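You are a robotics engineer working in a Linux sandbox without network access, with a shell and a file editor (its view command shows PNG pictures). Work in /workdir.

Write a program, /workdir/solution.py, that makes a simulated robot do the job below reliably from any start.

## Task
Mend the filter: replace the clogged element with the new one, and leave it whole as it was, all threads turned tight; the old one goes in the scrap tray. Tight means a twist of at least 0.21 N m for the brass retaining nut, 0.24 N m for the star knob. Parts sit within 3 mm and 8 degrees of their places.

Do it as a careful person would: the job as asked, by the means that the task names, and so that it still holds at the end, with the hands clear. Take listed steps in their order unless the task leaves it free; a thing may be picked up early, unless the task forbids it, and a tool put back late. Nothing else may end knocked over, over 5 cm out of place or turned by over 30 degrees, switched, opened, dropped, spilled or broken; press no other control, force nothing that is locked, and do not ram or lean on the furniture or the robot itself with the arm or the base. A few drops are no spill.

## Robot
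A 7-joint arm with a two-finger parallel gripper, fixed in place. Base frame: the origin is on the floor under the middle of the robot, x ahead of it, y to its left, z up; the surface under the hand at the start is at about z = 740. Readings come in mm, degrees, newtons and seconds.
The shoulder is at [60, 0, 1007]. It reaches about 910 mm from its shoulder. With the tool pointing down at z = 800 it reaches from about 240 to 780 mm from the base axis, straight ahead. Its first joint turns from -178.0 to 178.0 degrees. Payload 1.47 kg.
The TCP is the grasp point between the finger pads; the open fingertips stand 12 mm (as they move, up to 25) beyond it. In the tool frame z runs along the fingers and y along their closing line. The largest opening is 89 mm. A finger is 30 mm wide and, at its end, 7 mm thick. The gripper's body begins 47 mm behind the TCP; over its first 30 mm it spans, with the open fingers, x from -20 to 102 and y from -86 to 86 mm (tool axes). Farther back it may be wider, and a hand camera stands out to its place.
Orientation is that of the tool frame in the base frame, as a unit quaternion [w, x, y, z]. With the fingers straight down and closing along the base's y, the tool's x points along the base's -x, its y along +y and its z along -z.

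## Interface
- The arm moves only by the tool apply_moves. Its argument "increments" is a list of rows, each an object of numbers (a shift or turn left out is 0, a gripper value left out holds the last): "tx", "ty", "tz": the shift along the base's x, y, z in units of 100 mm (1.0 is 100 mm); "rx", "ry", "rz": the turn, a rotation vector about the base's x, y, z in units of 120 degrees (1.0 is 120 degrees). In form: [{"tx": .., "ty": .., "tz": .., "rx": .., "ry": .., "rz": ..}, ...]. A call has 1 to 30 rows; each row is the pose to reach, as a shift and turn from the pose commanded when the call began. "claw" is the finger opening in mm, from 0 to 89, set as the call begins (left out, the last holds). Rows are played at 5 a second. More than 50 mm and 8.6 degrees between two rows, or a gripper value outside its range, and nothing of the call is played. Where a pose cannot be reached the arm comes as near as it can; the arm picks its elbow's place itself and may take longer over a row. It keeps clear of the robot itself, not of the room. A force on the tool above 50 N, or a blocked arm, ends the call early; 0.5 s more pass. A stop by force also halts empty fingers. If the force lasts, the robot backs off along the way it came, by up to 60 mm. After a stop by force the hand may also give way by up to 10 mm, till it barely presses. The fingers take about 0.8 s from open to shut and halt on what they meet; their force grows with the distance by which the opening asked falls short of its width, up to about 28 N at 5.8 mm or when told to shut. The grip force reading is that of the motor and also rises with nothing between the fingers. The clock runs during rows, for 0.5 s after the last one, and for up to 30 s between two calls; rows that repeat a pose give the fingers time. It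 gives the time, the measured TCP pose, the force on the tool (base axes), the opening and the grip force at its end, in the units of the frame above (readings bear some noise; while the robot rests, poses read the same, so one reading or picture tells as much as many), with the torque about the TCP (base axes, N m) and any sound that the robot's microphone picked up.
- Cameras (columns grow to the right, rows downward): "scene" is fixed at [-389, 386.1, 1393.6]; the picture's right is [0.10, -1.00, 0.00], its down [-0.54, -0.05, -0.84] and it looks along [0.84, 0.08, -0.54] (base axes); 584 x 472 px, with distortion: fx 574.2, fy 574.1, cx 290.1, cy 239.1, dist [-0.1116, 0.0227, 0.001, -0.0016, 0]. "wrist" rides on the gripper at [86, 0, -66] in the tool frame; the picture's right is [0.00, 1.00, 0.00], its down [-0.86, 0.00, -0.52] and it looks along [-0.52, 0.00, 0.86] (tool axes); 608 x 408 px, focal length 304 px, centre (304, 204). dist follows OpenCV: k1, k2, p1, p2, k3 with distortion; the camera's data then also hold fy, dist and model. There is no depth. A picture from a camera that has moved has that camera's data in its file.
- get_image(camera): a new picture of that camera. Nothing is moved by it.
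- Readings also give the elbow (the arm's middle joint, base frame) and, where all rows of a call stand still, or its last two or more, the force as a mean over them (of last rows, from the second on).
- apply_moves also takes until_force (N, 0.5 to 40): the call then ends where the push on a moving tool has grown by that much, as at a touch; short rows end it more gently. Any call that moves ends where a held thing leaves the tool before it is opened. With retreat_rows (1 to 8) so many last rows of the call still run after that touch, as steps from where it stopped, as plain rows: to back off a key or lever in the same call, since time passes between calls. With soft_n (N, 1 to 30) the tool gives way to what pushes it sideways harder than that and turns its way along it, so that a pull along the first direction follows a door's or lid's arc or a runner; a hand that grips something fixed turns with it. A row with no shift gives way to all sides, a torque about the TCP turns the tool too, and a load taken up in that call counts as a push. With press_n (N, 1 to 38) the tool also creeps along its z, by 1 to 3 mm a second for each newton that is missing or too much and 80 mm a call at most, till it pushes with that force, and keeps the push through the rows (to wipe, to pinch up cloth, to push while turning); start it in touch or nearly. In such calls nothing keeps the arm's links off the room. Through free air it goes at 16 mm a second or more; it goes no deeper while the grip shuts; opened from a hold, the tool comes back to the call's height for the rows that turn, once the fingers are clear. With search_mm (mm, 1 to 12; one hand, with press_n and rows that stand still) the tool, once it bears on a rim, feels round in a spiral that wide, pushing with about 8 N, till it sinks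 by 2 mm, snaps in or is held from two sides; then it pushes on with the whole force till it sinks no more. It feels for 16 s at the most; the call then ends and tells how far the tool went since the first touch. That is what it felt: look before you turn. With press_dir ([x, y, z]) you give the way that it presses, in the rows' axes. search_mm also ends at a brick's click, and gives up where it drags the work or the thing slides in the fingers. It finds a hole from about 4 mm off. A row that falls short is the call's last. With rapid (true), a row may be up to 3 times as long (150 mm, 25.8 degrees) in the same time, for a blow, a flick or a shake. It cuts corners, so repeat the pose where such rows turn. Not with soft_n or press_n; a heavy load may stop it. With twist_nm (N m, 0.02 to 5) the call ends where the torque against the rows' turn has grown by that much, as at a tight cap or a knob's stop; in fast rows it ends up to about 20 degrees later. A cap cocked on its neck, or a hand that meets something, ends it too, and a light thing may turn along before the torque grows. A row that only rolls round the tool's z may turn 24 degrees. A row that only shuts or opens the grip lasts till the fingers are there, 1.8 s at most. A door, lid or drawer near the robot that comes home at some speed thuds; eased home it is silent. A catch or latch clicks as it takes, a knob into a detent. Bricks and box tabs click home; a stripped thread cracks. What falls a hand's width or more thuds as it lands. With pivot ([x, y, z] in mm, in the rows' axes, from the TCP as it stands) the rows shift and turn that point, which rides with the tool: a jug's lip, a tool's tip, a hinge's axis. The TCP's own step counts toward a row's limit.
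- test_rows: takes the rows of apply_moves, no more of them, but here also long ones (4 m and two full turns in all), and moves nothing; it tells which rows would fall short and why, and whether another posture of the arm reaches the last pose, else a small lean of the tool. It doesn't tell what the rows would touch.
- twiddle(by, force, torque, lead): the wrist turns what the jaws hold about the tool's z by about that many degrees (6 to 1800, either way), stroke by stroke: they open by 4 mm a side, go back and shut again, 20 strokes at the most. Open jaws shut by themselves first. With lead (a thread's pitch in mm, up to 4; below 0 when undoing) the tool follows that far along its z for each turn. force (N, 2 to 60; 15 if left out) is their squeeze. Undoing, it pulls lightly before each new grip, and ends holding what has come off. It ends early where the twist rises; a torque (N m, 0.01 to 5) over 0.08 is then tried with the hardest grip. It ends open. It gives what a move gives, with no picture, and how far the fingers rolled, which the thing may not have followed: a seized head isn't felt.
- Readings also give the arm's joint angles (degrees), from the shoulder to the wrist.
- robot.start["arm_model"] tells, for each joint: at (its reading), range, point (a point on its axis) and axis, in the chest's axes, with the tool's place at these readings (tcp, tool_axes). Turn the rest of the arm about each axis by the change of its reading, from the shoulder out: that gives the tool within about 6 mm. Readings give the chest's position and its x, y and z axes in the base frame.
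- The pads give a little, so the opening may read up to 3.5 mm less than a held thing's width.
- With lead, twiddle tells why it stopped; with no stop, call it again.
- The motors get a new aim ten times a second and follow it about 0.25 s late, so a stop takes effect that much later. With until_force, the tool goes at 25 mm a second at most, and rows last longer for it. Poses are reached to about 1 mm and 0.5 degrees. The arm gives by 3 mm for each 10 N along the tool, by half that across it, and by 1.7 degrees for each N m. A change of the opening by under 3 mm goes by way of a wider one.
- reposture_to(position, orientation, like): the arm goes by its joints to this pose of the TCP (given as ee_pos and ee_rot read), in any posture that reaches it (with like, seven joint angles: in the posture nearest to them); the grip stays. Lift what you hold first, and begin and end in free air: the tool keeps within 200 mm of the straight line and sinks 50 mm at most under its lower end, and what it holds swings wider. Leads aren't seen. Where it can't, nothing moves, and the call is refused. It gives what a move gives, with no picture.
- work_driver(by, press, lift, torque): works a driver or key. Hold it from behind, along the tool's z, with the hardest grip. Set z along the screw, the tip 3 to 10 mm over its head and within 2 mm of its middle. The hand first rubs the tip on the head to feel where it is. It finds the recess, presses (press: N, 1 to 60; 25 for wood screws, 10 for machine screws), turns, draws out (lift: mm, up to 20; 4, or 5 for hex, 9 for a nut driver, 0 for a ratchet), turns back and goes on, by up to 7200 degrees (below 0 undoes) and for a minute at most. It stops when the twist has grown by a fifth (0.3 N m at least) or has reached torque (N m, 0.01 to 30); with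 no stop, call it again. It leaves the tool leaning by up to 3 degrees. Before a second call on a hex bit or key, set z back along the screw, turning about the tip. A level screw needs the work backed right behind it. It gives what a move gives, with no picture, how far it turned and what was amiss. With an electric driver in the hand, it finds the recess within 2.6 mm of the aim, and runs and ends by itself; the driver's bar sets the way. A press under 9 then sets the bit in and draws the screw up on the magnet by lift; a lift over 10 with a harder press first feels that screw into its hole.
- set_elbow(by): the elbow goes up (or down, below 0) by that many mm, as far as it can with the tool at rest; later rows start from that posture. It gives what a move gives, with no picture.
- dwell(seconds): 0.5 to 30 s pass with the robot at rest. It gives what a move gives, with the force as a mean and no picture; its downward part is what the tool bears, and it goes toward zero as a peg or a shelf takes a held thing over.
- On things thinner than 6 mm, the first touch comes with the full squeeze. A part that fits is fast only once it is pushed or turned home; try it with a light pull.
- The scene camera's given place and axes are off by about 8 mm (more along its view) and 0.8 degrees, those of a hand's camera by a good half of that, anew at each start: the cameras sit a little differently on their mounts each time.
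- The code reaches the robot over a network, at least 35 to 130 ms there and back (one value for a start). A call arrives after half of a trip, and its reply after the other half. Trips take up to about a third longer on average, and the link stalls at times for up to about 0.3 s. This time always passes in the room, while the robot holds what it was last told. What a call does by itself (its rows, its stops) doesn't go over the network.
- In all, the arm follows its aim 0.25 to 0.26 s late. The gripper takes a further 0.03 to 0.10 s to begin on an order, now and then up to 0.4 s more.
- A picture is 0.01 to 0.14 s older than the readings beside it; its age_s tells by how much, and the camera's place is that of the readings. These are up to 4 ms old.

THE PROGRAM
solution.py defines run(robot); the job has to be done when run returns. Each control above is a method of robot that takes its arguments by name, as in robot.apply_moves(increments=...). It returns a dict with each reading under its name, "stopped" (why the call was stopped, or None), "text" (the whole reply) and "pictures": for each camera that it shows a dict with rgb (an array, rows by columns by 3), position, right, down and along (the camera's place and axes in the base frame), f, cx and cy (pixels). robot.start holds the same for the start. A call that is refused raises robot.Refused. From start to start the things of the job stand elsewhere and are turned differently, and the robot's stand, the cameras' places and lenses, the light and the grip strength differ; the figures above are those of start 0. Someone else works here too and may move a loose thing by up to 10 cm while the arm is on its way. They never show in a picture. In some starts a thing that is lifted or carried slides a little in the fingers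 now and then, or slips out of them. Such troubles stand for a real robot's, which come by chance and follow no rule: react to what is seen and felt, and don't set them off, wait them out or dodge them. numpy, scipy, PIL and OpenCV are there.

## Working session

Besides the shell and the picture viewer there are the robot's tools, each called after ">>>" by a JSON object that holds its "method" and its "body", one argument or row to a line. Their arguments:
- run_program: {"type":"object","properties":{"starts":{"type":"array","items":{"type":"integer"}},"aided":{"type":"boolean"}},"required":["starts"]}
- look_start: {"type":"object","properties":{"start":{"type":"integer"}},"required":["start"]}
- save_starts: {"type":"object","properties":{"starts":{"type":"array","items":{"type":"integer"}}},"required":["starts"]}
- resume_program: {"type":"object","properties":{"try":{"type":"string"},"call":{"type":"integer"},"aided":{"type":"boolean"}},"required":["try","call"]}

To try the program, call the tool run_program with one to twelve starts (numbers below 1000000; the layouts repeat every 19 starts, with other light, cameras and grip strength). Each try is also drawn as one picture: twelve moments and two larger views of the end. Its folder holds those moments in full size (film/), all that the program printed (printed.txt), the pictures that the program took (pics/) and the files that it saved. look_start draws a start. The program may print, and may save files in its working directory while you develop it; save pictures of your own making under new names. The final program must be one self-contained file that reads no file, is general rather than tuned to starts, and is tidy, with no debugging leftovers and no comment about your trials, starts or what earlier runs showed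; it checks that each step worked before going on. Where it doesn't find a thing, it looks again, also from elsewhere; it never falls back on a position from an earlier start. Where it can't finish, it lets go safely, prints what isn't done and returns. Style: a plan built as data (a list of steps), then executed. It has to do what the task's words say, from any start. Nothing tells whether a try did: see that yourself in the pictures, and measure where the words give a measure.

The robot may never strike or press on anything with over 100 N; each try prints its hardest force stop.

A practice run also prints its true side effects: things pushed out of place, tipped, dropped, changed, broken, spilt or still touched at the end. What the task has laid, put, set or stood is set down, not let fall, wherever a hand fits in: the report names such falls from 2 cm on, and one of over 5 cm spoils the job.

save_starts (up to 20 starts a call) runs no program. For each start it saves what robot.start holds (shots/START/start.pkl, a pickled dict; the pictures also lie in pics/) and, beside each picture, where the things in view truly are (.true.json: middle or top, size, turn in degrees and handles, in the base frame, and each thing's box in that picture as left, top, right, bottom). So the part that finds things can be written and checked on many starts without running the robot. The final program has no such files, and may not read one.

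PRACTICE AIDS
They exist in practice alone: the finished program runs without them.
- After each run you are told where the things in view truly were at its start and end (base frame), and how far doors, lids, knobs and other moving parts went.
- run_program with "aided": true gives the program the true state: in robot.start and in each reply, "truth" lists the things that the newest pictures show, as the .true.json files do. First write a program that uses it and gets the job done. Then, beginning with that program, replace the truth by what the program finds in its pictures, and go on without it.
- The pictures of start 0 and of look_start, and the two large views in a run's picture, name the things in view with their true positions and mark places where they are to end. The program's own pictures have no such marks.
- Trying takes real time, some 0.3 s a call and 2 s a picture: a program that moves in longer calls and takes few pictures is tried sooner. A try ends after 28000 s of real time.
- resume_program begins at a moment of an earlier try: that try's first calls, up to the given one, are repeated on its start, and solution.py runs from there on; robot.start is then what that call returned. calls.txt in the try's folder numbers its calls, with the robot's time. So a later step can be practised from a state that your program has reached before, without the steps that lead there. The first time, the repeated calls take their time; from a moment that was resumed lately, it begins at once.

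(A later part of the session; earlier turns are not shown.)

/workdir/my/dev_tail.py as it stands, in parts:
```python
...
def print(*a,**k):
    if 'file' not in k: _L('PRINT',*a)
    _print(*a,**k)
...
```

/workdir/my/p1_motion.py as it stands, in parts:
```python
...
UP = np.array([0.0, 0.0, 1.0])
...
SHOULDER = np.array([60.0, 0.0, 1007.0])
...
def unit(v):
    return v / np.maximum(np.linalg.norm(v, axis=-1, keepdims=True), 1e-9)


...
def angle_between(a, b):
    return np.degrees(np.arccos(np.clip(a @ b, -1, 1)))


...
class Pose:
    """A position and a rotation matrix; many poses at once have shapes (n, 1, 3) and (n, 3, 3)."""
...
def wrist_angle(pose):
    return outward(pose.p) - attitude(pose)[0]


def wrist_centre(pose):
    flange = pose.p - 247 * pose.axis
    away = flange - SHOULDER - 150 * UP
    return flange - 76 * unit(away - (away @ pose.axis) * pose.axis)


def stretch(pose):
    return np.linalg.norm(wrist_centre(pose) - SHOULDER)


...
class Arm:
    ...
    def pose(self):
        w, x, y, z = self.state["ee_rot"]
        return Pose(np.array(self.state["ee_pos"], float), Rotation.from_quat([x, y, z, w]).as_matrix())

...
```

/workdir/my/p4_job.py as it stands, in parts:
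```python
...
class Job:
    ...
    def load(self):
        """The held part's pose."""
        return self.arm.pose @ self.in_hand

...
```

```bash
cd /workdir; sed -n 140,176p runs/029_start2004/log.txt | cut -c1-260; echo; sed -n 195,228p runs/029_start1011/log.txt | cut -c1-260; python3 - <<'E'
import pickle
for r,t0,t1 in (('029_start2004',655,725),('029_start1011',835,890)):
    tr=pickle.load(open(f'runs/{r}/trace.pkl','rb'))
    print(r)
    for x in tr:
        if t0<x[0]<t1: print(round(x[0]),x[2],x[8],x[1])
E
```

```text
[324 t613] v66 inspect nut 0.91 was (array([ 1.6, -0. , 28.3]), -0.1) now [-2.8  0.1 32.7] 1.3 err [ 0.4 -0.3 -5.2] tilt 1.2/180 gap 31.9
[325 t613] v67 recognise filter True (0.9, 0) (filter 0.9 at [-0.4 -0.2] e0.7)
[326 t615] OVER ROD nut 180
[329 t622] DROPPED nut steep True
[330 t623] PRINT stress nut: the retaining nut slipped out of the fingers
[334 t627] v68 guess1 nut 0.79 [(0.79, 0), (0.49, 90), (0.66, 180), (0.01, 0)] err [ 0.5  2.  -0.2] tilt 0.0/180 [-199.  -43.    8.]
[341 t644] v71 guess3 nut 0.56 [(0.56, 0), (0.29, 90), (0.56, 180), (0.57, 10), (0.34, 103), (0.51, 136)] err [-0.2  0.1 -0.2] tilt 180.0/180 [-199.  -45.    8.]
[341 t644] grasp nut [102.  583.  785.7] wrist 0 lean 120 play 18
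[345 t669]   CALL reposture_to  [275.0, 487.5, 1119.9] F [-0.3, -0.7, 0.4] T 0.01 gap 48.5 | None | 
[345 t671] UNWOUND [51.7, 19.3, 32.5, 137.0, -175.9, 33.6, 166.1] -> [64.5, 3.1, 1.9, 90.9, -0.3, 76.0, 0.3] held None
[347 t676] v72 recognise nut True (0.69, 180) err [-0.2  0.4 -0.2] tilt 180.0/180 [-198.8  -45.    17. ] 
[347 t676] grasp nut [101.9 583.3 785.7] wrist 0 lean 120 play 18
[350 t681]   CALL reposture_to  [275.4, 487.8, 1120.0] F [0.0, 0.1, -0.6] T 0.01 gap 48.5 | None | 
[350 t683] UNWOUND [132.3, 26.5, -44.1, 134.4, 171.9, 34.2, -154.8] -> [69.0, 3.1, -3.0, 91.0, 0.3, 75.9, -0.2] held None
[353 t689] v73 recognise nut True (0.62, 180) err [-0.1  0.5 -0.2] tilt 180.0/180 [-198.8  -44.8   17. ] 
[355 t693] rest [125. -46.   0.] -90 90
[356 t693]   CALL apply_moves {} [145.4, 542.2, 929.9] F [-0.1, 0.0, -1.2] T 0.03 gap 31.7 | None | out of reach, approached as far as the arm can: row 9 (row 9: the arm can't take that pose from this posture; short by 5.0 mm and 1.0 degrees) joints allow a tu
[357 t696]   CALL apply_moves {} [259.7, 491.8, 1100.9] F [0.1, 0.0, -0.5] T 0.03 gap 31.3 | None | out of reach, approached as far as the arm can: row 8 (row 8: joint 6, 7 at its end (1 is at the shoulder); short by 18.0 mm and 3.0 degrees) joints allow a tur
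[357 t700] PRINT stress nut: the arm falls short of its goal
[359 t702] rest [125. -46.   0.] -90 90
[360 t702]   CALL apply_moves {} [262.9, 481.1, 1099.0] F [-0.1, -0.5, -0.1] T 0.04 gap 31.3 | None | out of reach, approached as far as the arm can: row 3 (row 3: joint 6, 7 at its end (1 is at the shoulder); short by 10.0 mm and 7.0 degrees) joints allow a t
[361 t704]   CALL apply_moves {} [263.0, 481.2, 1099.8] F [-0.1, 0.3, -0.5] T 0.01 gap 31.3 | None | out of reach, approached as far as the arm can: row 2 (row 2: joint 6, 7 at its end (1 is at the shoulder); short by 12.0 mm and 4.0 degrees) joints allow a tu
[363 t708]   CALL apply_moves {'until_force': 3} [349.0, 382.4, 795.3] F [1.3, -0.6, 0.3] T 0.02 gap 31.3 | stopped in row 12: the force on the tool changed by as much as was asked; the commanded pose now lies on the row's line, as far along as the tool got | 
[366 t714] v74 guess1 nut 0.77 [(0.64, 0), (0.5, 90), (0.77, 180), (0.0, 0)] err [ 0.3 -1.1 -0.2] tilt 180.0/180 [130. -50.   8.]
[368 t718]   CALL apply_moves {} [352.3, 369.8, 836.9] F [-0.2, 0.3, -0.9] T -0.02 gap 88.9 | None | out of reach, approached as far as the arm can: row 8 (row 8: joint 6, 7 at its end (1 is at the shoulder); short by 4.0 mm and 8.0 degrees) joints allow a tur
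[369 t720]   CALL apply_moves {} [284.8, 470.0, 1074.3] F [0.1, 0.5, -0.4] T -0.01 gap 88.9 | None | out of reach, approached as far as the arm can: row 8 (row 8: joint 6, 7 at its end (1 is at the shoulder); short by 12.0 mm and 1.0 degrees) joints allow a tu
[374 t732] v77 guess3 nut 0.68 [(0.68, 0), (0.35, 90), (0.6, 180)] err [ 1.   0.3 -0.2] tilt 0.0/180 [130. -48.   8.]
[374 t732] grasp nut [334.  362.3 785.8] wrist 0 lean 0 play 18
[377 t742] v78 recognise nut True (0.59, 0) err [ 1.9  1.8 -0.2] tilt 0.0/180 [129.2 -46.5   0. ] 
[377 t742] grasp nut [334.9 363.8 785.8] wrist 0 lean 0 play 18
[380 t746] v79 recognise nut True (0.55, 0) err [ 2.8  3.4 -0.2] tilt 0.0/180 [128.6 -44.8   0. ] 
[383 t750]   CALL apply_moves {} [303.1, 428.6, 941.6] F [0.4, 0.3, -1.4] T -0.02 gap 31.1 | None | out of reach, approached as far as the arm can: row 14 (row 14: joint 6, 7 at its end (1 is at the shoulder); short by 8.0 mm and 5.0 degrees) joints allow a tu
[384 t753]   CALL apply_moves {} [285.0, 467.0, 1059.3] F [0.7, 0.7, -0.8] T -0.01 gap 31.1 | None | out of reach, approached as far as the arm can: row 5 (row 5: joint 6, 7 at its end (1 is at the shoulder); short by 26.0 mm and 4.0 degrees) joints allow a tu
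[384 t755] PRINT stress nut: the arm falls short of its goal
[386 t757] rest [125. -24.   0.] 0 0
[388 t760] v80 inspect nut 0.9 was (array([ 0.4,  0. , 29.5]), -0.2) now [-1.6  0.  32.1] 3.3 err [ 0.7  1.6 -3.8] tilt 3.2/180 gap 31.1
[388 t760] rest [125. -24.   0.] 0 0

[435 t780] v97 recognise new True (0.81, 0) err [ 0.3  0.3 -0.5] tilt 0.0/0 [-50.5 130.3   0. ] 
[436 t780] RELEASE ([570.0, 150.0, 786.0], 0) ([570.0, 150.0, 786.0], 0)
[436 t780] ==== STEP stress nut
[436 t780] grasp nut [548.3  24.8 786. ] wrist 0 lean 0 play 18
[439 t783] v98 recognise nut True (0.94, 0) err [-0.5 -0.2 -0. ] tilt 0.0/0 [ 75.1 108.5   0. ] 
[439 t783] grasp nut [548.5  24.8 786. ] wrist 0 lean 0 play 18
[442 t787] v99 recognise nut True (0.87, 0) err [-0.9 -0.  -0. ] tilt 0.0/0 [ 74.9 108.2   0. ] 
[446 t796] v100 inspect nut 0.96 was (array([-0.7,  0. , 28.9]), -0.1) now [-1.   0.1 28.9] -0.2 err [ 0.3 -1.3 -1. ] tilt 0.3/1 gap 31.8
[447 t796] v101 recognise filter True (0.93, 0) (filter 0.93 at [0.2 0.2] e0.3)
[448 t798] OVER ROD nut 1
[451 t805] DROPPED nut steep False
[452 t806] PRINT stress nut: the retaining nut slipped out of the fingers
[456 t810] v102 guess1 nut 0.59 [(0.51, 0), (0.41, 90), (0.59, 180), (0.0, 0)] err [-0.3  0.2 -0. ] tilt 180.0/180 [ 56. 125.   8.]
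[463 t827] v105 guess3 nut 0.71 [(0.46, 0), (0.37, 90), (0.71, 180)] err [ 0.1  0.1 -0. ] tilt 180.0/180 [ 56. 125.   8.]
[463 t827] grasp nut [557.   38.4 788.4] wrist -31 lean 135 play 18
[466 t838] v106 recognise nut True (0.63, 180) err [ 0.2  0.2 -0. ] tilt 180.0/180 [ 55.7 125.3  17. ] 
[466 t838] grasp nut [557.1  38.5 788.4] wrist -31 lean 135 play 18
[469 t842] v107 recognise nut True (0.49, 180) err [-0.1  0.  -0. ] tilt 180.0/180 [ 55.9 125.   17. ] 
[471 t845] rest [-200.  -24.    0.] 45 180
[473 t859] v108 inspect nut 0.48 was (array([-2.4, -0. , 16.4]), 135.0) now [-2.5 -0.1 16.5] 134.9 err [-0.1 -0.2 -1. ] tilt 179.8/180 gap 32.0
[473 t859] rest [-200.  -24.    0.] 45 180
[475 t868]   CALL apply_moves {'until_force': 3} [406.3, 300.6, 788.1] F [-0.2, -0.4, 0.6] T 0.02 gap 32.0 | stopped in row 6: the force on the tool changed by as much as was asked; the commanded pose now lies on the row's line, as far along as the tool got | 
[480 t874]   CALL apply_moves {} [389.1, 304.6, 845.7] F [-0.3, -0.5, 0.5] T 0.03 gap 88.9 | None | out of reach, approached as far as the arm can: row 13 (row 13: joint 3, 7 at its end (1 is at the shoulder); short by 3.0 mm and 6.0 degrees) joints allow a tu
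[481 t878]   CALL apply_moves {} [395.6, 271.1, 889.9] F [-0.2, -0.1, 0.6] T 0.0 gap 88.9 | None | out of reach, approached as far as the arm can: row 3 (row 3: joint 3, 7 at its end (1 is at the shoulder); short by 21.0 mm and 3.0 degrees) joints allow a turn
[483 t879]   CALL apply_moves {} [396.7, 274.0, 886.7] F [1.2, 0.5, -0.1] T -0.06 gap 88.9 | None | out of reach, approached as far as the arm can: row 2 (row 2: joint 3, 7 at its end (1 is at the shoulder); short by 8.0 mm and 5.0 degrees) joints allow a turn
[484 t880]   CALL apply_moves {} [402.0, 245.7, 925.3] F [0.4, -0.5, -0.2] T 0.0 gap 88.9 | None | out of reach, approached as far as the arm can: row 3 (row 3: joint 3, 7 at its end (1 is at the shoulder); short by 26.0 mm and 4.0 degrees) joints allow a turn
[486 t881]   CALL apply_moves {} [412.5, 281.1, 877.4] F [0.3, 0.0, -0.3] T -0.01 gap 88.9 | None | out of reach, approached as far as the arm can: row 13 (row 13: joint 3, 5 at its end (1 is at the shoulder); short by 3.0 mm and 4.0 degrees) joints allow a tu
[487 t885]   CALL apply_moves {} [421.4, 199.9, 983.9] F [0.4, -0.5, -0.6] T 0.03 gap 88.9 | None | out of reach, approached as far as the arm can: row 5 (row 5: joint 3, 5 at its end (1 is at the shoulder); short by 19.0 mm and 3.0 degrees) joints allow a tur
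[488 t886] v111 guess3 nut 0.69 [(0.66, 0), (0.39, 90), (0.69, 180)] err [-0.3  0.1 -0. ] tilt 180.0/180 [-200.  -24.    8.]
[489 t886] RELEASE ([417.0, 300.0, 767.0], 180) ([417.0, 300.0, 766.0], 180)
[489 t886] grasp nut [404.6 301.1 785.8] wrist 46 lean 120 play 18
[490 t886]   CALL apply_moves {} [424.4, 180.3, 1011.5] F [0.4, -0.1, 0.5] T 0.0 gap 88.9 | None | out of reach, approached as far as the arm can: row 3 (row 3: joint 3, 5 at its end (1 is at the shoulder); short by 35.0 mm and 5.0 degrees) joints allow a turn
[490 t892] PRINT stress nut: the arm falls short of its goal
[493 t896] grasp nut [404.6 301.1 785.8] wrist 46 lean 120 play 18
029_start2004
659 [77.7, 596.7, 852.7] [98.2, 36.3, -4.3, 85.8, -17.8, 65.9, 117.2] {'claw': 49.0}
664 [98.2, 531.2, 814.8] [51.7, 19.3, 32.5, 137.0, -175.9, 33.6, 166.1] {}
669 [274.5, 486.7, 1118.8] [-5.8, 33.3, 97.9, 89.3, -37.0, 85.7, 24.2] {}
671 [275.0, 487.5, 1119.9] [64.5, 3.1, 1.9, 90.9, -0.3, 76.0, 0.3] {'position': [275.3530087807861, 487.827180220487, 1120.0], 'orientation': [np.float64(-0.047583670238700554), np.float64(0.8346222172597761), np.float64(0.5438838395856957), np.float64(0.07301998233710118)], 'like': [66.18077199721496, 0.0, 0.0, 95.0, 0.0, 85.0, 0.0]}
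676 [98.8, 531.0, 816.3] [130.4, 21.7, -42.4, 137.1, 173.1, 33.6, -159.6] {}
677 [100.1, 543.8, 808.3] [132.3, 26.5, -44.1, 134.4, 171.9, 34.2, -154.8] {}
681 [275.6, 486.7, 1120.6] [96.5, 3.4, -31.7, 91.1, 2.3, 76.0, -1.6] {}
683 [275.4, 487.8, 1120.0] [69.0, 3.1, -3.0, 91.0, 0.3, 75.9, -0.2] {'position': [275.3530087807861, 487.827180220487, 1120.0], 'orientation': [np.float64(-0.047583670238700554), np.float64(0.8346222172597761), np.float64(0.5438838395856957), np.float64(0.07301998233710118)], 'like': [66.18077199721496, 0.0, 0.0, 95.0, 0.0, 85.0, 0.0]}
686 [99.3, 542.7, 807.9] [123.6, 23.3, -35.8, 134.4, 174.1, 33.5, -161.4] {}
689 [103.8, 583.5, 786.4] [132.9, 38.5, -45.0, 125.6, 169.5, 34.6, -144.3] {'until_force': 5}
691 [103.3, 583.6, 786.7] [132.9, 38.4, -45.0, 125.6, 169.4, 34.7, -144.3] {'claw': 0.0}
693 [102.0, 584.1, 809.8] [134.2, 34.7, -46.6, 125.9, 167.7, 31.5, -144.7] {'until_force': 12}
696 [145.4, 542.2, 929.9] [117.2, 8.1, -25.2, 126.6, 106.6, -7.1, -113.1] {}
700 [259.7, 491.8, 1100.9] [59.9, 46.4, 35.7, 27.7, 152.0, -95.8, -173.3] {}
701 [259.8, 491.8, 1100.7] [59.9, 46.4, 35.7, 27.8, 152.0, -95.8, -173.3] {}
702 [259.8, 491.8, 1100.7] [59.9, 46.4, 35.7, 27.8, 152.0, -95.8, -173.3] {'until_force': 15}
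704 [262.9, 481.1, 1099.0] [55.9, 43.2, 41.4, 36.4, 147.5, -94.5, -176.5] {}
705 [263.0, 481.2, 1099.8] [56.2, 43.6, 41.3, 35.4, 147.6, -95.0, -175.7] {}
708 [348.1, 384.0, 824.1] [27.2, 46.5, 43.6, 86.5, 145.0, -60.9, -153.8] {}
711 [349.0, 382.4, 795.3] [27.6, 48.9, 42.7, 87.8, 142.9, -57.9, -152.4] {'until_force': 3}
712 [349.0, 382.5, 795.2] [27.6, 48.9, 42.7, 87.9, 142.9, -57.9, -152.4] {'claw': 50.0}
714 [348.0, 383.0, 825.0] [26.5, 46.8, 44.8, 86.8, 144.1, -61.3, -153.2] {'until_force': 15}
718 [347.9, 383.1, 824.9] [26.5, 46.8, 44.8, 86.8, 144.1, -61.3, -153.2] {'claw': 89.0}
720 [352.3, 369.8, 836.9] [6.1, 88.0, 99.9, 92.3, 98.9, -94.6, -175.3] {}
723 [284.8, 470.0, 1074.3] [52.0, 45.5, 40.3, 37.0, 151.6, -94.6, -175.2] {}
029_start1011
838 [522.2, 14.2, 831.2] [-16.0, 4.5, 12.6, 144.1, 103.0, 26.2, -134.5] {}
839 [531.1, 20.1, 819.1] [-15.4, 8.1, 12.9, 141.8, 106.3, 25.3, -137.7] {}
842 [556.8, 38.3, 787.6] [-15.2, 17.6, 15.6, 134.8, 114.5, 22.7, -145.9] {'until_force': 5}
843 [556.9, 38.1, 787.8] [-15.2, 17.6, 15.6, 134.8, 114.4, 22.6, -145.9] {'claw': 0.0}
845 [556.4, 38.7, 812.9] [-15.4, 13.2, 16.4, 136.4, 109.2, 22.0, -138.9] {'until_force': 12}
859 [406.0, 301.6, 812.9] [-65.2, -45.9, 124.6, 120.8, 156.3, -19.5, -80.4] {}
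868 [406.0, 301.2, 796.7] [-65.9, -48.5, 125.8, 120.7, 156.9, -17.7, -78.9] {'until_force': 3}
870 [406.3, 300.6, 788.1] [-66.2, -49.9, 126.5, 120.5, 157.1, -16.8, -78.0] {'until_force': 3}
871 [406.4, 300.6, 788.1] [-66.2, -49.9, 126.5, 120.5, 157.1, -16.8, -78.0] {'claw': 45.0}
873 [363.8, 304.6, 830.3] [-56.5, -42.4, 122.4, 124.1, 155.3, -24.0, -76.6] {}
874 [363.8, 304.6, 830.3] [-56.6, -42.4, 122.4, 124.1, 155.3, -24.0, -76.6] {'claw': 89.0}
878 [389.1, 304.6, 845.7] [-120.0, -22.6, 176.0, 110.7, 152.4, -39.5, -175.2] {}
879 [395.6, 271.1, 889.9] [-123.4, -14.8, 173.9, 112.7, 157.6, -42.6, -176.0] {}
880 [396.7, 274.0, 886.7] [-124.2, -16.4, 174.0, 110.8, 159.7, -43.6, -176.1] {}
881 [402.0, 245.7, 925.3] [-127.0, -10.8, 172.2, 110.9, 163.0, -47.5, -176.1] {}
885 [412.5, 281.1, 877.4] [-132.5, -26.8, 173.1, 95.7, 176.4, -53.8, -107.9] {}
886 [421.4, 199.9, 983.9] [-140.7, -11.8, 171.8, 98.6, 176.4, -62.9, -137.6] {}
```

```bash
cd /workdir; cat my/p3_world.py; python3 - <<'E'
import pickle,glob
s=pickle.load(open(sorted(glob.glob('shots/*/start.pkl'))[0],'rb'))
import pprint; pprint.pprint(s['arm_model'])
E
```

```text
# ---------------------------------------------------------------------------------------------
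# The things of the job. Heights count from the kit board's top.
# ---------------------------------------------------------------------------------------------

TABLE = -18
ROD_TIP = 142

# Scores from which a thing counts as seen: where it is known to be, in a new place, and beyond doubt.
LIKELY, FOUND, CERTAIN = 0.4, 0.5, 0.62

PLATE = Solid(rectangle(150, 110), [(0.7, 0, "grey"), (1, 0, "grey"), (1, 9.5, "grey"), (0.7, 9.5, None)],
              backdrop="wood")
TRAY = Solid(rectangle(118.3, 118.3), [(0, 0, "red"), (0.975, 0, "red"), (1, 30, "red"), (0.6, 30, "red"),
                                       (0, 30, None)])
HOUSING = Solid(circle(28.7), [(0.9, 32, "teal"), (1, 32, "teal"), (1, 120.2, "teal"), (0.95, 122, "teal"),
                               (0.6, 122, None)])


@dataclass(eq=False)
class Thing:
    """Something loose. Its pose is that of the middle of its foot, with z along its axis."""
    name: str
    solid: Solid
    hull: tuple                 # (radius, height) of the rims that it can rest on
    tilts: tuple = (0,)         # of its axis when it rests
    period: int = 0             # the turn about its axis after which it looks the same; 0 if round
    riders: tuple = ()          # corners of convex bodies on it that hide part of its solid
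    pose: Pose = None

    @property
    def radius(self):
        return max(r for r, _ in self.hull)

    @property
    def height(self):
        return max(z for _, z in self.hull)

    @property
    def middle(self):
        return UP * self.height / 2

    @property
    def centre(self):
        return self.pose.to_world(self.middle)

    @property
    def tilt(self):
        return angle_between(self.pose.axis, UP)

    def corners(self, pose):
        """Points a little outside its surface."""
        return pose.to_world(self.solid.points + 1.5 * unit(self.solid.points - self.middle))

    def stature(self, tilt):
        """How high its centre is over the surface when it rests at this tilt."""
        sin, cos = abs(np.sin(np.radians(tilt))), np.cos(np.radians(tilt))
        return max(r * sin + (self.height / 2 - z) * cos for r, z in self.hull)

    def moved(self, pose, rows):
        """Its pose after a shift and a turn about its centre, from six numbers or rows of six."""
        centre = pose.to_world(self.middle)
        return Pose.of(rows).shifted(centre) @ pose.shifted(-centre)

    def pushed(self, pose, rows):
        """Its pose after a level shift and turn, from x, y and angle or rows of these."""
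        return self.moved(pose, np.insert(rows, [2, 2, 2], 0, axis=-1))

    def unhidden(self, view, pose):
        return view.without([pose.to_world(rider) for rider in self.riders])

    def judge(self, pose, views):
        """Fit a rough pose to the pictures' edges. Returns a score from 0 to 1 and the fitted pose.
        Of three pictures one may be poor, as when something hides part of the thing."""
        def adjusted(x):
            return self.pushed(pose @ Pose.of([0, 0, 0, 0, 0, x[3]]), x[:3])

        views = [self.unhidden(view, pose) for view in views]
        x, _ = fit_edges([self.solid], views, lambda x, view: view.camera.inverse() @ adjusted(x), (2, 2, 4, 4))
        fitted = adjusted(x)
        scores = sorted(self.solid.match(view, self.moved(fitted, np.zeros((1, 6))), 0.5)[0]
                        * self.solid.sharpness(view, fitted) for view in views)
        if len(scores) > 2:
            scores[0] = max(scores[0], scores[1] / 4)
        return np.prod(scores) ** (0.5 / len(views)), fitted


@dataclass(eq=False)
class Part(Thing):
    """A part of the filter. All of them go over its centre rod."""
    width: float = 0            # between the jaws
    pinch: float = 0            # where on its axis the pads bear
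    seat: float = 0             # height of its foot when fitted
    pitch: float = 0            # of its thread
    tight: float = 0            # the least twist, N m
    reversible: bool = False

    @property
    def thread_start(self):
        return self.seat + 6 * self.pitch

    def either_way(self):
        """The poses that stand for how it lies."""
        return [self.pose, self.flipped(self.pose)] if self.reversible else [self.pose]

    def flipped(self, pose):
        return pose @ Pose.of([0, 0, self.height, 0, 180, 0])


def element(name, paper):
    solid = Solid(circle(19.9), [(0.35, 0, "grey"), (1, 0, "grey"), (1, 4, paper), (1, 52, "grey"),
                                 (1, 56, "grey"), (0.35, 56, None)],
                  [(5.2, 54, 1), (5.2, 2, -1), (20, 52, 0), (19.6, 6, 0)])
    return Part(name, solid, ((20, 0), (20, 56)), (0, 90), width=39.5, pinch=49, seat=38, reversible=True)


def make_parts():
    knob = Solid(circle(18.6, lobes=3.2), [(0.5, 7.5, "black"), (1, 9.5, "black"), (1, 20.3, "black"),
                                           (0.87, 23, "black"), (0, 23, None)], [(9, 0, -1), (3, 0, -1)], (9, 7))
    cover = Solid(circle(28.7), [(0.9, 0, "teal"), (1, 0, "teal"), (1, 88.2, "teal"), (0.95, 90, "cool"),
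                                 (0.17, 90, None)], [(4.9, 90, 1), (25.7, 0, -1), (28.7, 85, 0)])
    nut = Solid(circle(16.1), [(0.6, 5, "yellow"), (0.96, 5, "yellow"), (1, 5.7, "yellow"), (1, 16.3, "yellow"),
                               (0.96, 17, "yellow"), (0.38, 17, None)],
                [(6, 17, 1), (9.5, 0, -1), (6, 0, -1)], (9.5, 5))
    return {
        "knob": Part("star knob", knob, ((8, 0), (17, 9), (17, 23)), (0, 40, 90, 180), 72,
                     width=34.3, pinch=14, seat=122, pitch=1.0, tight=0.24),
        "cover": Part("cover", cover, ((29, 0), (29, 90)), (0, 90, 180), width=58, pinch=66, seat=32),
        "nut": Part("retaining nut", nut, ((9.5, 0), (16, 5), (16, 17)), (0, 90, 180),
                    width=31, pinch=14.5, seat=94, pitch=1.5, tight=0.21),
        "old": element("clogged element", "dark"),
        "new": element("new element", "yellow"),
    }


class Block:
    """An obstacle: a rectangle with rounded corners, drawn out along its pose's z. Distances to it
    count `leeway` times, so that the fingers may come close to the surface they work on."""

    def __init__(self, pose, size, height, radius=0.0, leeway=1.0, bears=True):
        self.pose, self.height, self.radius, self.leeway, self.bears = pose, height, radius, leeway, bears
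        self.half = np.array(size) / 2
        self.bulky = radius + self.half.min() > 10

    def level_gap(self, points):
        side = abs(self.pose.to_local(points)[..., :2]) - self.half
        return np.linalg.norm(np.maximum(side, 0), axis=-1) + np.minimum(side.max(-1), 0) - self.radius

    def gap(self, points):
        level = self.level_gap(points)
        upward = abs((points - self.pose.p) @ self.pose.axis - self.height / 2) - self.height / 2
        return np.where((level > 0) & (upward > 0), np.hypot(level, upward), np.maximum(level, upward))


class Bench:
    """The work place as last seen. Its frame lies on the kit board where the filter was found, with
    x along the board and y away from the robot."""

    def __init__(self, frame, parts):
        self.frame, self.parts = frame, parts
        riders = [np.array(list(product((-x, x), (-y, y), (10, top))))
                  for x, y, top in ((38, 38, 33), (66, 8, 30), (26, 26, 130))]
        self.filter = Thing("filter", PLATE, ((55, 0), (55, 9.5)), period=180, riders=riders, pose=frame)
        self.tray = Thing("scrap tray", TRAY, ((60, 0), (60, 30)), period=90)
        self.ground = [Block(self.at(0, 0, TABLE - 50), (4000, 4000), 50, leeway=6),
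                       Block(self.at(0, 20, TABLE), (540, 300), -TABLE, leeway=6)]
        # The table to the left of the board belongs to other work and is kept clear of.
        self.neighbours = [Block(self.at(-650, 100, TABLE), (600, 500), 28, bears=False),
                           Block(self.at(-730, 100, TABLE), (600, 500), 120, bears=False)]
        self.leaflet = []

    def at(self, x, y, z):
        return self.frame @ Pose.of([x, y, z, 0, 0, 0])

    def height_of(self, p):
        return p[2] - self.frame.p[2]

    def rod(self, height):
        """The point of the filter's rod at this height."""
        return at_height(self.filter.pose.p, self.frame.p[2] + height)

    def on_rod(self, thing):
        return thing in self.parts and thing.pose is not None and level_distance(thing.centre, self.rod(0)) < 6

    def in_tray(self, part):
        return abs(self.tray.pose.to_local(part.centre)[:2]).max() < 50

    def put(self, thing, pose):
        """Note a thing's new pose. What is on the filter's rod goes along with the filter."""
        for part in self.parts:
            if thing is self.filter and self.on_rod(part):
                part.pose = part.pose.shifted(at_height(pose.p - thing.pose.p, 0))
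        thing.pose = pose

    def obstacles(self, but=None):
        """What stands in the way of the hand, or of the thing `but`."""
        blocks = self.ground + self.neighbours + self.leaflet
        if but in (self.filter, self.tray):
            return blocks
        plate = self.filter.pose
        blocks += [Block(plate, (150, 110), 10, leeway=4), Block(plate, (70, 70), 32, leeway=2),
                   Block(plate, (130, 14), 29, leeway=2, bears=False), Block(plate, (0, 0), ROD_TIP, 6, bears=False)]
        for part in self.parts:
            if part is not but and part.pose is not None:
                blocks.append(Block(part.pose, (0, 0), part.height, part.radius, bears=self.on_rod(part)))
        if self.tray.pose is not None:
            blocks.append(Block(self.tray.pose, (120, 120), 4, leeway=6))
            for side in range(4):
                wall = self.tray.pose @ Pose.of([*58 * direction(90 * side), 0, 0, 90 * side])
                blocks.append(Block(wall, (4, 120), 30, leeway=2, bears=False))
        return blocks

    def floor(self, points, but=None):
        """The height of the surface under the points."""
        return np.max([np.where(b.level_gap(points) < 0, b.pose.p[2] + b.height, 0)
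                       for b in self.obstacles(but) if b.bears], axis=0)

    def clearance(self, points, radii=0.0, but=None):
        return min(((b.gap(points) - radii) * b.leeway).min() for b in self.obstacles(but))

    def resting(self, thing, rows, tilt):
        """The poses of a thing at rest, from rows of x, y, heading and the turn about its own axis."""
        centres = np.c_[rows[:, :2], np.zeros(len(rows))]
        centres[:, 2] = self.floor(centres, thing) + thing.stature(tilt)
        R = Rotation.from_euler("ZYZ", np.insert(rows[:, 2:], 1, tilt, axis=1), degrees=True).as_matrix()
        return Pose((centres - R @ thing.middle)[:, None], R)

    def grid(self, xs, ys):
        return self.frame.to_world(np.array([(x, y, 0.0) for x in xs for y in ys]))

    def free_spots(self, part):
        """Places on the board, best first: roomy, near the filter, in easy reach and away from the
        table's edges, which run along the board's front and right side."""
        spots = self.grid(range(-225, 226, 25), range(-90, 131, 22))
        reach = np.linalg.norm((spots - SHOULDER)[:, :2], axis=1)
        cost = 0.2 * np.linalg.norm(spots - self.rod(0), axis=1) + np.maximum(abs(reach - 480) - 110, 0)
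        x, y, _ = self.frame.to_local(spots).T
        cost += np.maximum(x - 120, 0) + np.maximum(20 - y, 0)
        crowding = []
        for block in self.obstacles(part)[len(self.ground):]:
            room = block.gap(spots + UP * 8) - part.radius
            wanted = 55 + 0.6 * max(part.height, min(block.height, 90)) / block.leeway
            crowding.append(np.where(room < 15, np.inf, np.maximum(wanted - room, 0) ** 2 / 30))
        cost += np.max(crowding, axis=0)
        return [spots[i] for i in np.argsort(cost) if np.isfinite(cost[i])]

    # -- Finding things in pictures

    def mark_leaflet(self, views):
        """Add the leaflet to the obstacles. It leans back from the line where paper meets wood."""
        def lines(rows):
            return Pose.of(np.c_[rows[:, :2], np.tile([self.frame.p[2] + TABLE, 0, 0], (len(rows), 1)), rows[:, 2]])

        def score(rows, coarse):
            def seen(view, colour, behind):
                points = lines(rows).to_world(np.array([(x, behind, 0) for x in range(-205, 206, 10)]))
                return lookup(view.colours[colour] * view.clear, view.pixels(view.camera.to_local(points)))
            d = 3 + 12 * coarse
            return np.max([seen(v, "paper", d) * seen(v, "wood", -d) - seen(v, "wood", d) / 2 for v in views],
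                          axis=0).mean(1)

        along = heading(self.frame.R[:, 0])
        seeds = [(x, y, along + h) for x, y, _ in self.grid(range(-200, 201, 50), range(150, 400, 12))
                 for h in range(-30, 31, 5)]
        row, value = climb(score, seeds, (25, 25, 3), brood=60)
        if value > 0.15:
            sheet = lines(row[None])[0] @ Pose.of([0, 0, 0, 54, 0, 0]) @ Pose.of([0, 165, -200, 0, 0, 0])
            self.leaflet = [Block(sheet, (430, 330), 200, bears=False)]

    def in_sight(self, eye, points, but):
        """Which of the points, of shape (n, 1, 3), no bulky thing hides from the eye."""
        rays = points + unit(eye - points) * np.arange(0, 200, 20)[:, None]
        return np.min([b.gap(rays).min(1) for b in self.obstacles(but) if b.height > 30 and b.bulky], axis=0) > 0

    def agreement(self, thing, poses, views, slack):
        """How well the views show the thing at each of the poses that have room and are in sight."""
        centres = poses.to_world(thing.middle[None])
        room = np.min([b.gap(centres)[:, 0] for b in self.obstacles(thing)], axis=0)
        scores = [thing.solid.match(view, poses, slack) * self.in_sight(view.camera.p, centres, thing)
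                  for view in views]
        return np.mean(scores, axis=0) * (room > min(map(thing.stature, thing.tilts)) - 2)

    def search(self, thing, views, spots, spacing):
        """The likeliest pose near any of the spots for each way that a thing can rest."""
        def score(rows, coarse):
            return self.agreement(thing, self.resting(thing, rows, tilt), views, spacing * coarse)

        for tilt in thing.tilts:
            headings = np.arange(0, 360, 20) if tilt % 180 else [0]
            spins = np.arange(0, thing.period, 18) if thing.period else [0]
            centres = self.resting(thing, np.c_[spots, np.zeros(len(spots))], tilt).to_world(thing.middle[None])
            around = centres + np.c_[circle(0.6 * thing.radius, 6), np.zeros(6)]
            tint = np.mean([view.share(thing.solid.colours, around) for view in views], axis=0)
            best = [spots[i, :2] for i in np.argsort(-tint)[:6000 // len(headings) // len(spins)] if tint[i] > 0.3]
            seeds = [(*spot, *angles) for spot in best for angles in product(headings, spins)]
            if seeds:
                spread = (spacing / 2, spacing / 2, 8 if tilt % 180 else 0, 8 if thing.period else 0)
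                row, _ = climb(score, seeds, spread, keep=16)
                yield self.resting(thing, row[None], tilt)[0]

    def search_propped(self, thing, pose, views):
        """The likeliest pose near a resting one, should the thing be propped up on something."""
        def poses(rows):
            return thing.moved(pose, np.c_[rows[:, :2], abs(rows[:, 2]), rows[:, 3:]])

        row, _ = climb(lambda rows, coarse: self.agreement(thing, poses(rows), views, 4 * coarse),
                       np.zeros((16, 6)), (4, 4, 5, 15, 15, 15), rounds=8, keep=16, brood=50)
        return poses(row[None])[0]

    def search_near(self, thing, view):
        """The likeliest pose of a thing that has at most been pushed a little."""
        view = thing.unhidden(view, thing.pose)
        seeds = list(product(range(-16, 17, 4), range(-16, 17, 4), range(-24, 25, 12)))
        row, _ = climb(lambda rows, coarse: thing.solid.match(view, thing.pushed(thing.pose, rows), 4 * coarse),
                       seeds, (2, 2, 6))
        return thing.pushed(thing.pose, row)

    def search_rod(self, part, view):
        """The likeliest pose of a part on the rod."""
        def poses(rows):
            zero = np.zeros((len(rows), 2))
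            return Pose.of(np.c_[zero, np.maximum(rows[:, 0], part.seat), zero, rows[:, 1]]).shifted(self.rod(0))

        seeds = [(z, spin) for z in range(int(part.seat), ROD_TIP + 2, 3) for spin in range(0, part.period + 1, 12)]
        row, _ = climb(lambda rows, coarse: part.solid.match(view, poses(rows), 3 * coarse),
                       seeds, (1.5, 6 if part.period else 0))
        return poses(row[None])[0]

    def best_guess(self, thing, views, spots, spacing):
        """The score and the pose that best explain the views, of all near the spots."""
        poses = list(self.search(thing, views, spots, spacing))
        if thing in self.parts and level_distance(spots.T, self.rod(0)).min() < spacing:
            poses += [self.search_rod(thing, view) for view in views]
        score, best = best_of([thing.judge(pose, views) for pose in poses])
        if thing not in self.parts or len(views) == 1 or best is None:
            return score, best
        if score < CERTAIN:
            propped = [thing.judge(self.search_propped(thing, pose, views), views) for pose in poses]
            score, best = best_of([(score, best)] + [(value - 0.08, pose) for value, pose in propped])
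        if abs(best.axis[2]) < 0.5:
            score, best = best_of([thing.judge(pose, views) for pose in (best, thing.flipped(best))])
        return score, best

    def recognise(self, thing, view, needed=LIKELY):
        """Whether the view shows a thing about where and as it was. If so, its pose is updated."""
        if self.on_rod(thing) and not self.recognise(self.filter, view):
            return False
        search = self.search_rod if self.on_rod(thing) else self.search_near
        score, pose = thing.judge(search(thing, view), [view])
        if score > needed:
            self.put(thing, pose)
        return score > needed


def find_housing(view, spots, spacing):
    """The bench frame that best explains a teal can on a dark plate on wood, and its score."""
    def frames(rows):
        return Pose.of(np.c_[rows[:, :2], np.tile([spots[0, 2], 0, 0], (len(rows), 1)), rows[:, 2]])

    def score(rows, coarse):
        can, plate = (solid.match(view, frames(rows), spacing * coarse) for solid in (HOUSING, PLATE))
        wood = view.share(["wood"], frames(rows).to_world(np.c_[rectangle(180, 140, 6), np.zeros(24)]))
        return np.sqrt(can * plate) * wood

    teal = view.share(["teal"], spots[:, None] + np.c_[circle(15, 6), np.tile([70, 110], 3)])
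    seeds = [(p[0], p[1], outward(p) - 90 + h) for p in spots[teal > 0.4] for h in range(-75, 76, 15)]
    if not seeds:
        return None, 0.0
    row, value = climb(score, seeds, (spacing / 2, spacing / 2, 6))
    return frames(row[None])[0], value
{'at': [70.37, -5.23, 1.5, 95.48, 0.13, 89.74, -108.15],
 'axis': [[0.0, 0.0, 1.0],
          [-0.9419, 0.336, 0.0],
          [-0.0306, -0.0858, 0.9958],
          [-0.9503, 0.3114, -0.0024],
          [0.3114, 0.9503, -0.0045],
          [-0.9503, 0.3114, -0.0001],
          [0.0001, 0.0001, -1.0]],
 'point': [[60.0, 0.0, 0.0],
           [60.0, 0.0, 0.0],
           [51.0, -25.1, 291.8],
           [67.3, 24.6, 296.6],
           [173.9, 350.4, 372.5],
           [173.9, 350.4, 372.5],
           [197.6, 422.6, 275.5]],
 'range': [[-175.0, 175.0],
           [-116.0, 118.0],
           [-175.0, 175.0],
           [-3.0, 181.0],
           [-175.0, 175.0],
           [-95.0, 178.0],
           [-175.0, 175.0]],
 'slides': [False, False, False, False, False, False, False],
 'tcp': [197.6, 422.6, 125.7],
 'tool_axes': [[-1.0, -0.0001, -0.0001],
               [-0.0001, 1.0, 0.0001],
               [0.0001, 0.0001, -1.0]]}
```

```bash
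cd /workdir; cat > my/t31.py <<'E'
import pickle,glob,numpy as np
exec(open('my/p1_motion.py').read())
def forearm(pose):
    wrist = wrist_centre(pose)
    span, inward = stretch(pose), unit(SHOULDER - wrist)
    along = np.clip((351 ** 2 - 298 ** 2 + span ** 2) / (2 * span), -350, 350)
    return along * inward + np.sqrt(351 ** 2 - along ** 2) * unit(UP - inward[2] * inward)
def wj(pose):
    f=-unit(forearm(pose)); s=unit(np.cross(UP,wrist_centre(pose)-SHOULDER)); n=np.cross(s,f); a=pose.axis
    j5=np.degrees(np.arctan2(a@s,a@n)); j6=angle_between(f,a)
    h=unit(np.cross(f,a)); j7=np.degrees(np.arctan2(h@pose.R[:,0],-h@pose.R[:,1]))
    return j5,j6,j7,a@n
rows=[]
for fn in sorted(glob.glob('runs/*/trace.pkl')):
    tr=pickle.load(open(fn,'rb')) or []
    for x in tr:
        w,a,b,c=x[3]; P=Pose(np.array(x[2]),Rotation.from_quat([a,b,c,w]).as_matrix())
        rows.append((*x[8],*wj(P),angle_between(P.axis,-UP),wrist_angle(P),stretch(P),x[0],int(fn[5:8]),int(fn.split('start')[1].split('/')[0])))
R=np.array(rows); np.save('/tmp/R.npy',R); np.set_printoptions(suppress=True,linewidth=200,precision=1)
m=(abs(R[:,2])<10)&(R[:,11]>25)
print(len(R),m.sum()); print(R[m][::max(1,m.sum()//30)][:,:14])
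for lo,hi in ((-1,-.2),(-.2,0),(0,.1),(.1,.2),(.2,.3),(.3,.4),(.4,.5),(.5,.6),(.6,1.1)):
    m=(R[:,10]>=lo)&(R[:,10]<hi)
    if m.any(): print(lo,hi,m.sum(),'|j5| pct',np.percentile(abs(R[m,4]),[50,90,99,100]),'j6',np.percentile(R[m,5],[0,1,10,50]),'|j7|',np.percentile(abs(R[m,6]),[50,90,99,100]),'lean',np.percentile(R[m,11],[0,10,50,90]))
E
python3 my/t31.py
```

```text
21425 171
[[  97.8    8.1   -2.4  146.7  -93.3   42.8  146.4  -87.9   44.2 -141.4    0.    50.    47.6  269.7]
 [ 101.2    1.6    2.8  150.9  -83.6   47.1  143.2  -76.6   49.5 -137.     0.2   50.    52.8  254.4]
 [  96.     7.2   -0.2  146.6  -91.6   43.5  144.8  -85.6   44.9 -139.7    0.1   50.1   48.4  271.4]
 [  99.3    1.6    5.2  150.8  -83.2   47.4  143.1  -76.1   49.9 -137.     0.2   50.1   53.2  255.5]
 [  94.4   11.9    1.4  145.9  -96.8   43.8  150.5  -91.9   44.  -146.4   -0.    50.1   47.5  272.6]
 [  93.8   11.9    2.3  145.8  -96.6   44.   150.4  -91.7   44.1 -146.3   -0.    50.1   47.6  273.3]
 [  92.7   12.     3.4  145.8  -96.4   44.3  150.4  -91.3   44.2 -146.2   -0.    50.1   47.9  273.7]
 [  91.7   11.7    4.   145.8  -96.5   43.7  150.2  -91.3   43.7 -146.1   -0.    49.7   48.   273.3]
 [  94.2    4.2    8.   149.8  -86.9   46.6  145.1  -80.    48.  -139.2    0.1   50.1   51.6  258.3]
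 [  90.1   10.8    5.9  146.   -95.7   44.5  149.   -90.3   44.2 -144.7   -0.    50.1   47.8  272.5]
 [  88.9   11.8    7.2  145.9  -96.5   44.9  150.1  -91.1   44.2 -146.    -0.    50.1   47.9  273.3]
 [  88.    11.5    7.7  145.8  -96.    44.2  149.1  -90.1   43.5 -144.7   -0.    49.3   47.8  273.8]
 [  72.5   63.1    8.    55.   -10.8   37.4    5.4   -0.4   49.6   -0.6    0.8   25.     0.3  623.2]
 [  55.9   41.1    5.4   94.9   -8.5   19.1    5.6    0.2   31.5    0.2    0.5   25.2   -0.1  525.3]
 [  69.4   31.1   -3.8   80.9  -13.2   40.8   29.7  -13.6   53.3  -28.     0.8   29.9   19.4  567.6]
 [  27.6   22.3    7.4  111.3   21.5   71.5  -87.    22.2   83.8   85.6    0.9   32.7  -65.2  463.9]
 [  33.2    1.     0.6  142.1   30.4   57.4 -142.1   26.4   68.4  138.2    0.8   29.9 -106.3  325.4]
 [  23.8   29.4    9.7  103.3   21.5   79.6   32.5   24.2   92.2  -33.2    0.9   40.    53.9  494. ]
 [  76.6   25.1   -1.6  131.3  -70.2   65.2  154.   -65.7   69.4 -148.3    0.4   60.2   72.4  357.5]
 [  29.6   28.5    6.5  112.4   25.2   67.4   32.2   25.5   79.5  -34.2    0.9   36.6   59.9  459. ]
 [  24.    30.8    9.8  101.1   21.8   80.    33.7   24.8   92.8  -34.5    0.9   40.1   55.   502.7]
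 [  25.2   31.     8.9  100.5   21.9   80.5   33.2   24.6   93.1  -34.2    0.9   40.1   54.5  504.6]
 [  65.    14.4   -1.9  138.4  -59.5   71.   152.7  -55.1   77.  -147.3    0.6   59.9   79.6  328.4]
 [  27.1   19.    -4.8  125.3   26.5   60.3   28.2   21.7   71.1  -33.1    0.9   30.    57.5  404.3]
 [  73.8   27.5    8.4  127.5  -68.1   71.2  154.6  -61.    72.6 -147.5    0.5   60.    77.4  375.9]
 [  37.8   45.5   -7.3   76.6   16.2   86.8   16.9   11.5   98.2  -21.7    1.    30.    28.7  578.1]
 [  35.4   50.8   -6.7   62.5   15.4   95.4   17.9   11.3  107.1  -22.3    0.9   30.    27.   610.1]
 [  42.7   51.3    0.4   60.6   -6.    97.2  -10.3   -5.9  109.7   11.6    0.9   29.5  -13.9  614. ]
 [  92.5   49.     7.8   89.7  -71.3   74.4  136.9  -63.3   75.1 -128.2    0.4   60.2   75.8  528.2]
 [  73.7   49.7   -5.5   87.5 -102.7   15.5  122.2  -98.5   19.2 -115.8   -0.    49.9   23.   512.9]
 [  71.    49.1   -1.1   88.4 -103.5   18.5  121.1  -97.7   19.8 -115.6   -0.    49.9   23.7  511.6]
 [  40.2   21.     5.3  133.7 -122.7   39.   152.7 -124.3   36.5 -153.6   -0.3   55.    30.7  327.2]
 [ 105.    34.3   -1.6  115.3  -84.2   56.7  144.1  -80.2   58.9 -137.8    0.1   59.8   58.8  424.6]
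 [  73.5   46.     6.7   78.    23.    71.4   53.9   26.3   83.7  -55.9    0.9   29.8   73.1  573.8]
 [  72.4   47.4    5.    70.6   22.8   78.1   53.8   25.5   90.2  -56.6    0.9   29.8   70.5  592.4]]
-1 -0.2 45 |j5| pct [122.6 169.5 175.1 175.9] j6 [-46.5 -46.2 -44.1  33.6] |j7| [125.4 160.1 165.6 166.1] lean [39.8 49.9 55.2 60.2]
-0.2 0 103 |j5| pct [ 96.9 110.2 119.3 122.5] j6 [-12.  -11.5   0.   30.3] |j7| [145.9 157.4 163.  163. ] lean [34.9 39.9 50.1 60. ]
0 0.1 40 |j5| pct [ 93.5 111.6 157.1 157.1] j6 [-19.5 -18.8  -8.1  43.3] |j7| [145.6 154.3 160.  160. ] lean [34.9 40.1 50.1 60.1]
0.1 0.2 106 |j5| pct [ 76.8  86.8 152.2 155.3] j6 [-24.  -23.1  14.2  15.9] |j7| [102.2 144.5 155.6 155.6] lean [24.8 25.  25.6 59.8]
0.2 0.3 73 |j5| pct [64.8 81.7 84.4 84.4] j6 [ 3.6  3.6 14.2 15.1] |j7| [ 95.2 153.6 161.3 161.3] lean [19.8 24.9 25.1 60. ]
0.3 0.4 89 |j5| pct [44.8 68.8 75.9 76.1] j6 [ 8.2 10.4 14.8 16. ] |j7| [ 76.6 125.8 155.8 156.2] lean [19.8 25.  25.3 59.9]
0.4 0.5 73 |j5| pct [ 51.9  75.2 139.3 140.3] j6 [-34.2 -34.   11.7  21.1] |j7| [131.  153.5 158.5 158.9] lean [14.9 19.9 30.  60.1]
0.5 0.6 101 |j5| pct [ 20.7  66.5  84.1 152.4] j6 [-39.5  17.3  20.1  24.8] |j7| [ 46.5 152.1 153.  175.2] lean [ 6.2 15.2 25.2 60.1]
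0.6 1.1 20795 |j5| pct [  6.5  34.   65.5 176.5] j6 [-95.8  31.5  44.7  54.3] |j7| [ 73.6 112.2 132.8 176.5] lean [0.  0.1 0.2 2.4]
```

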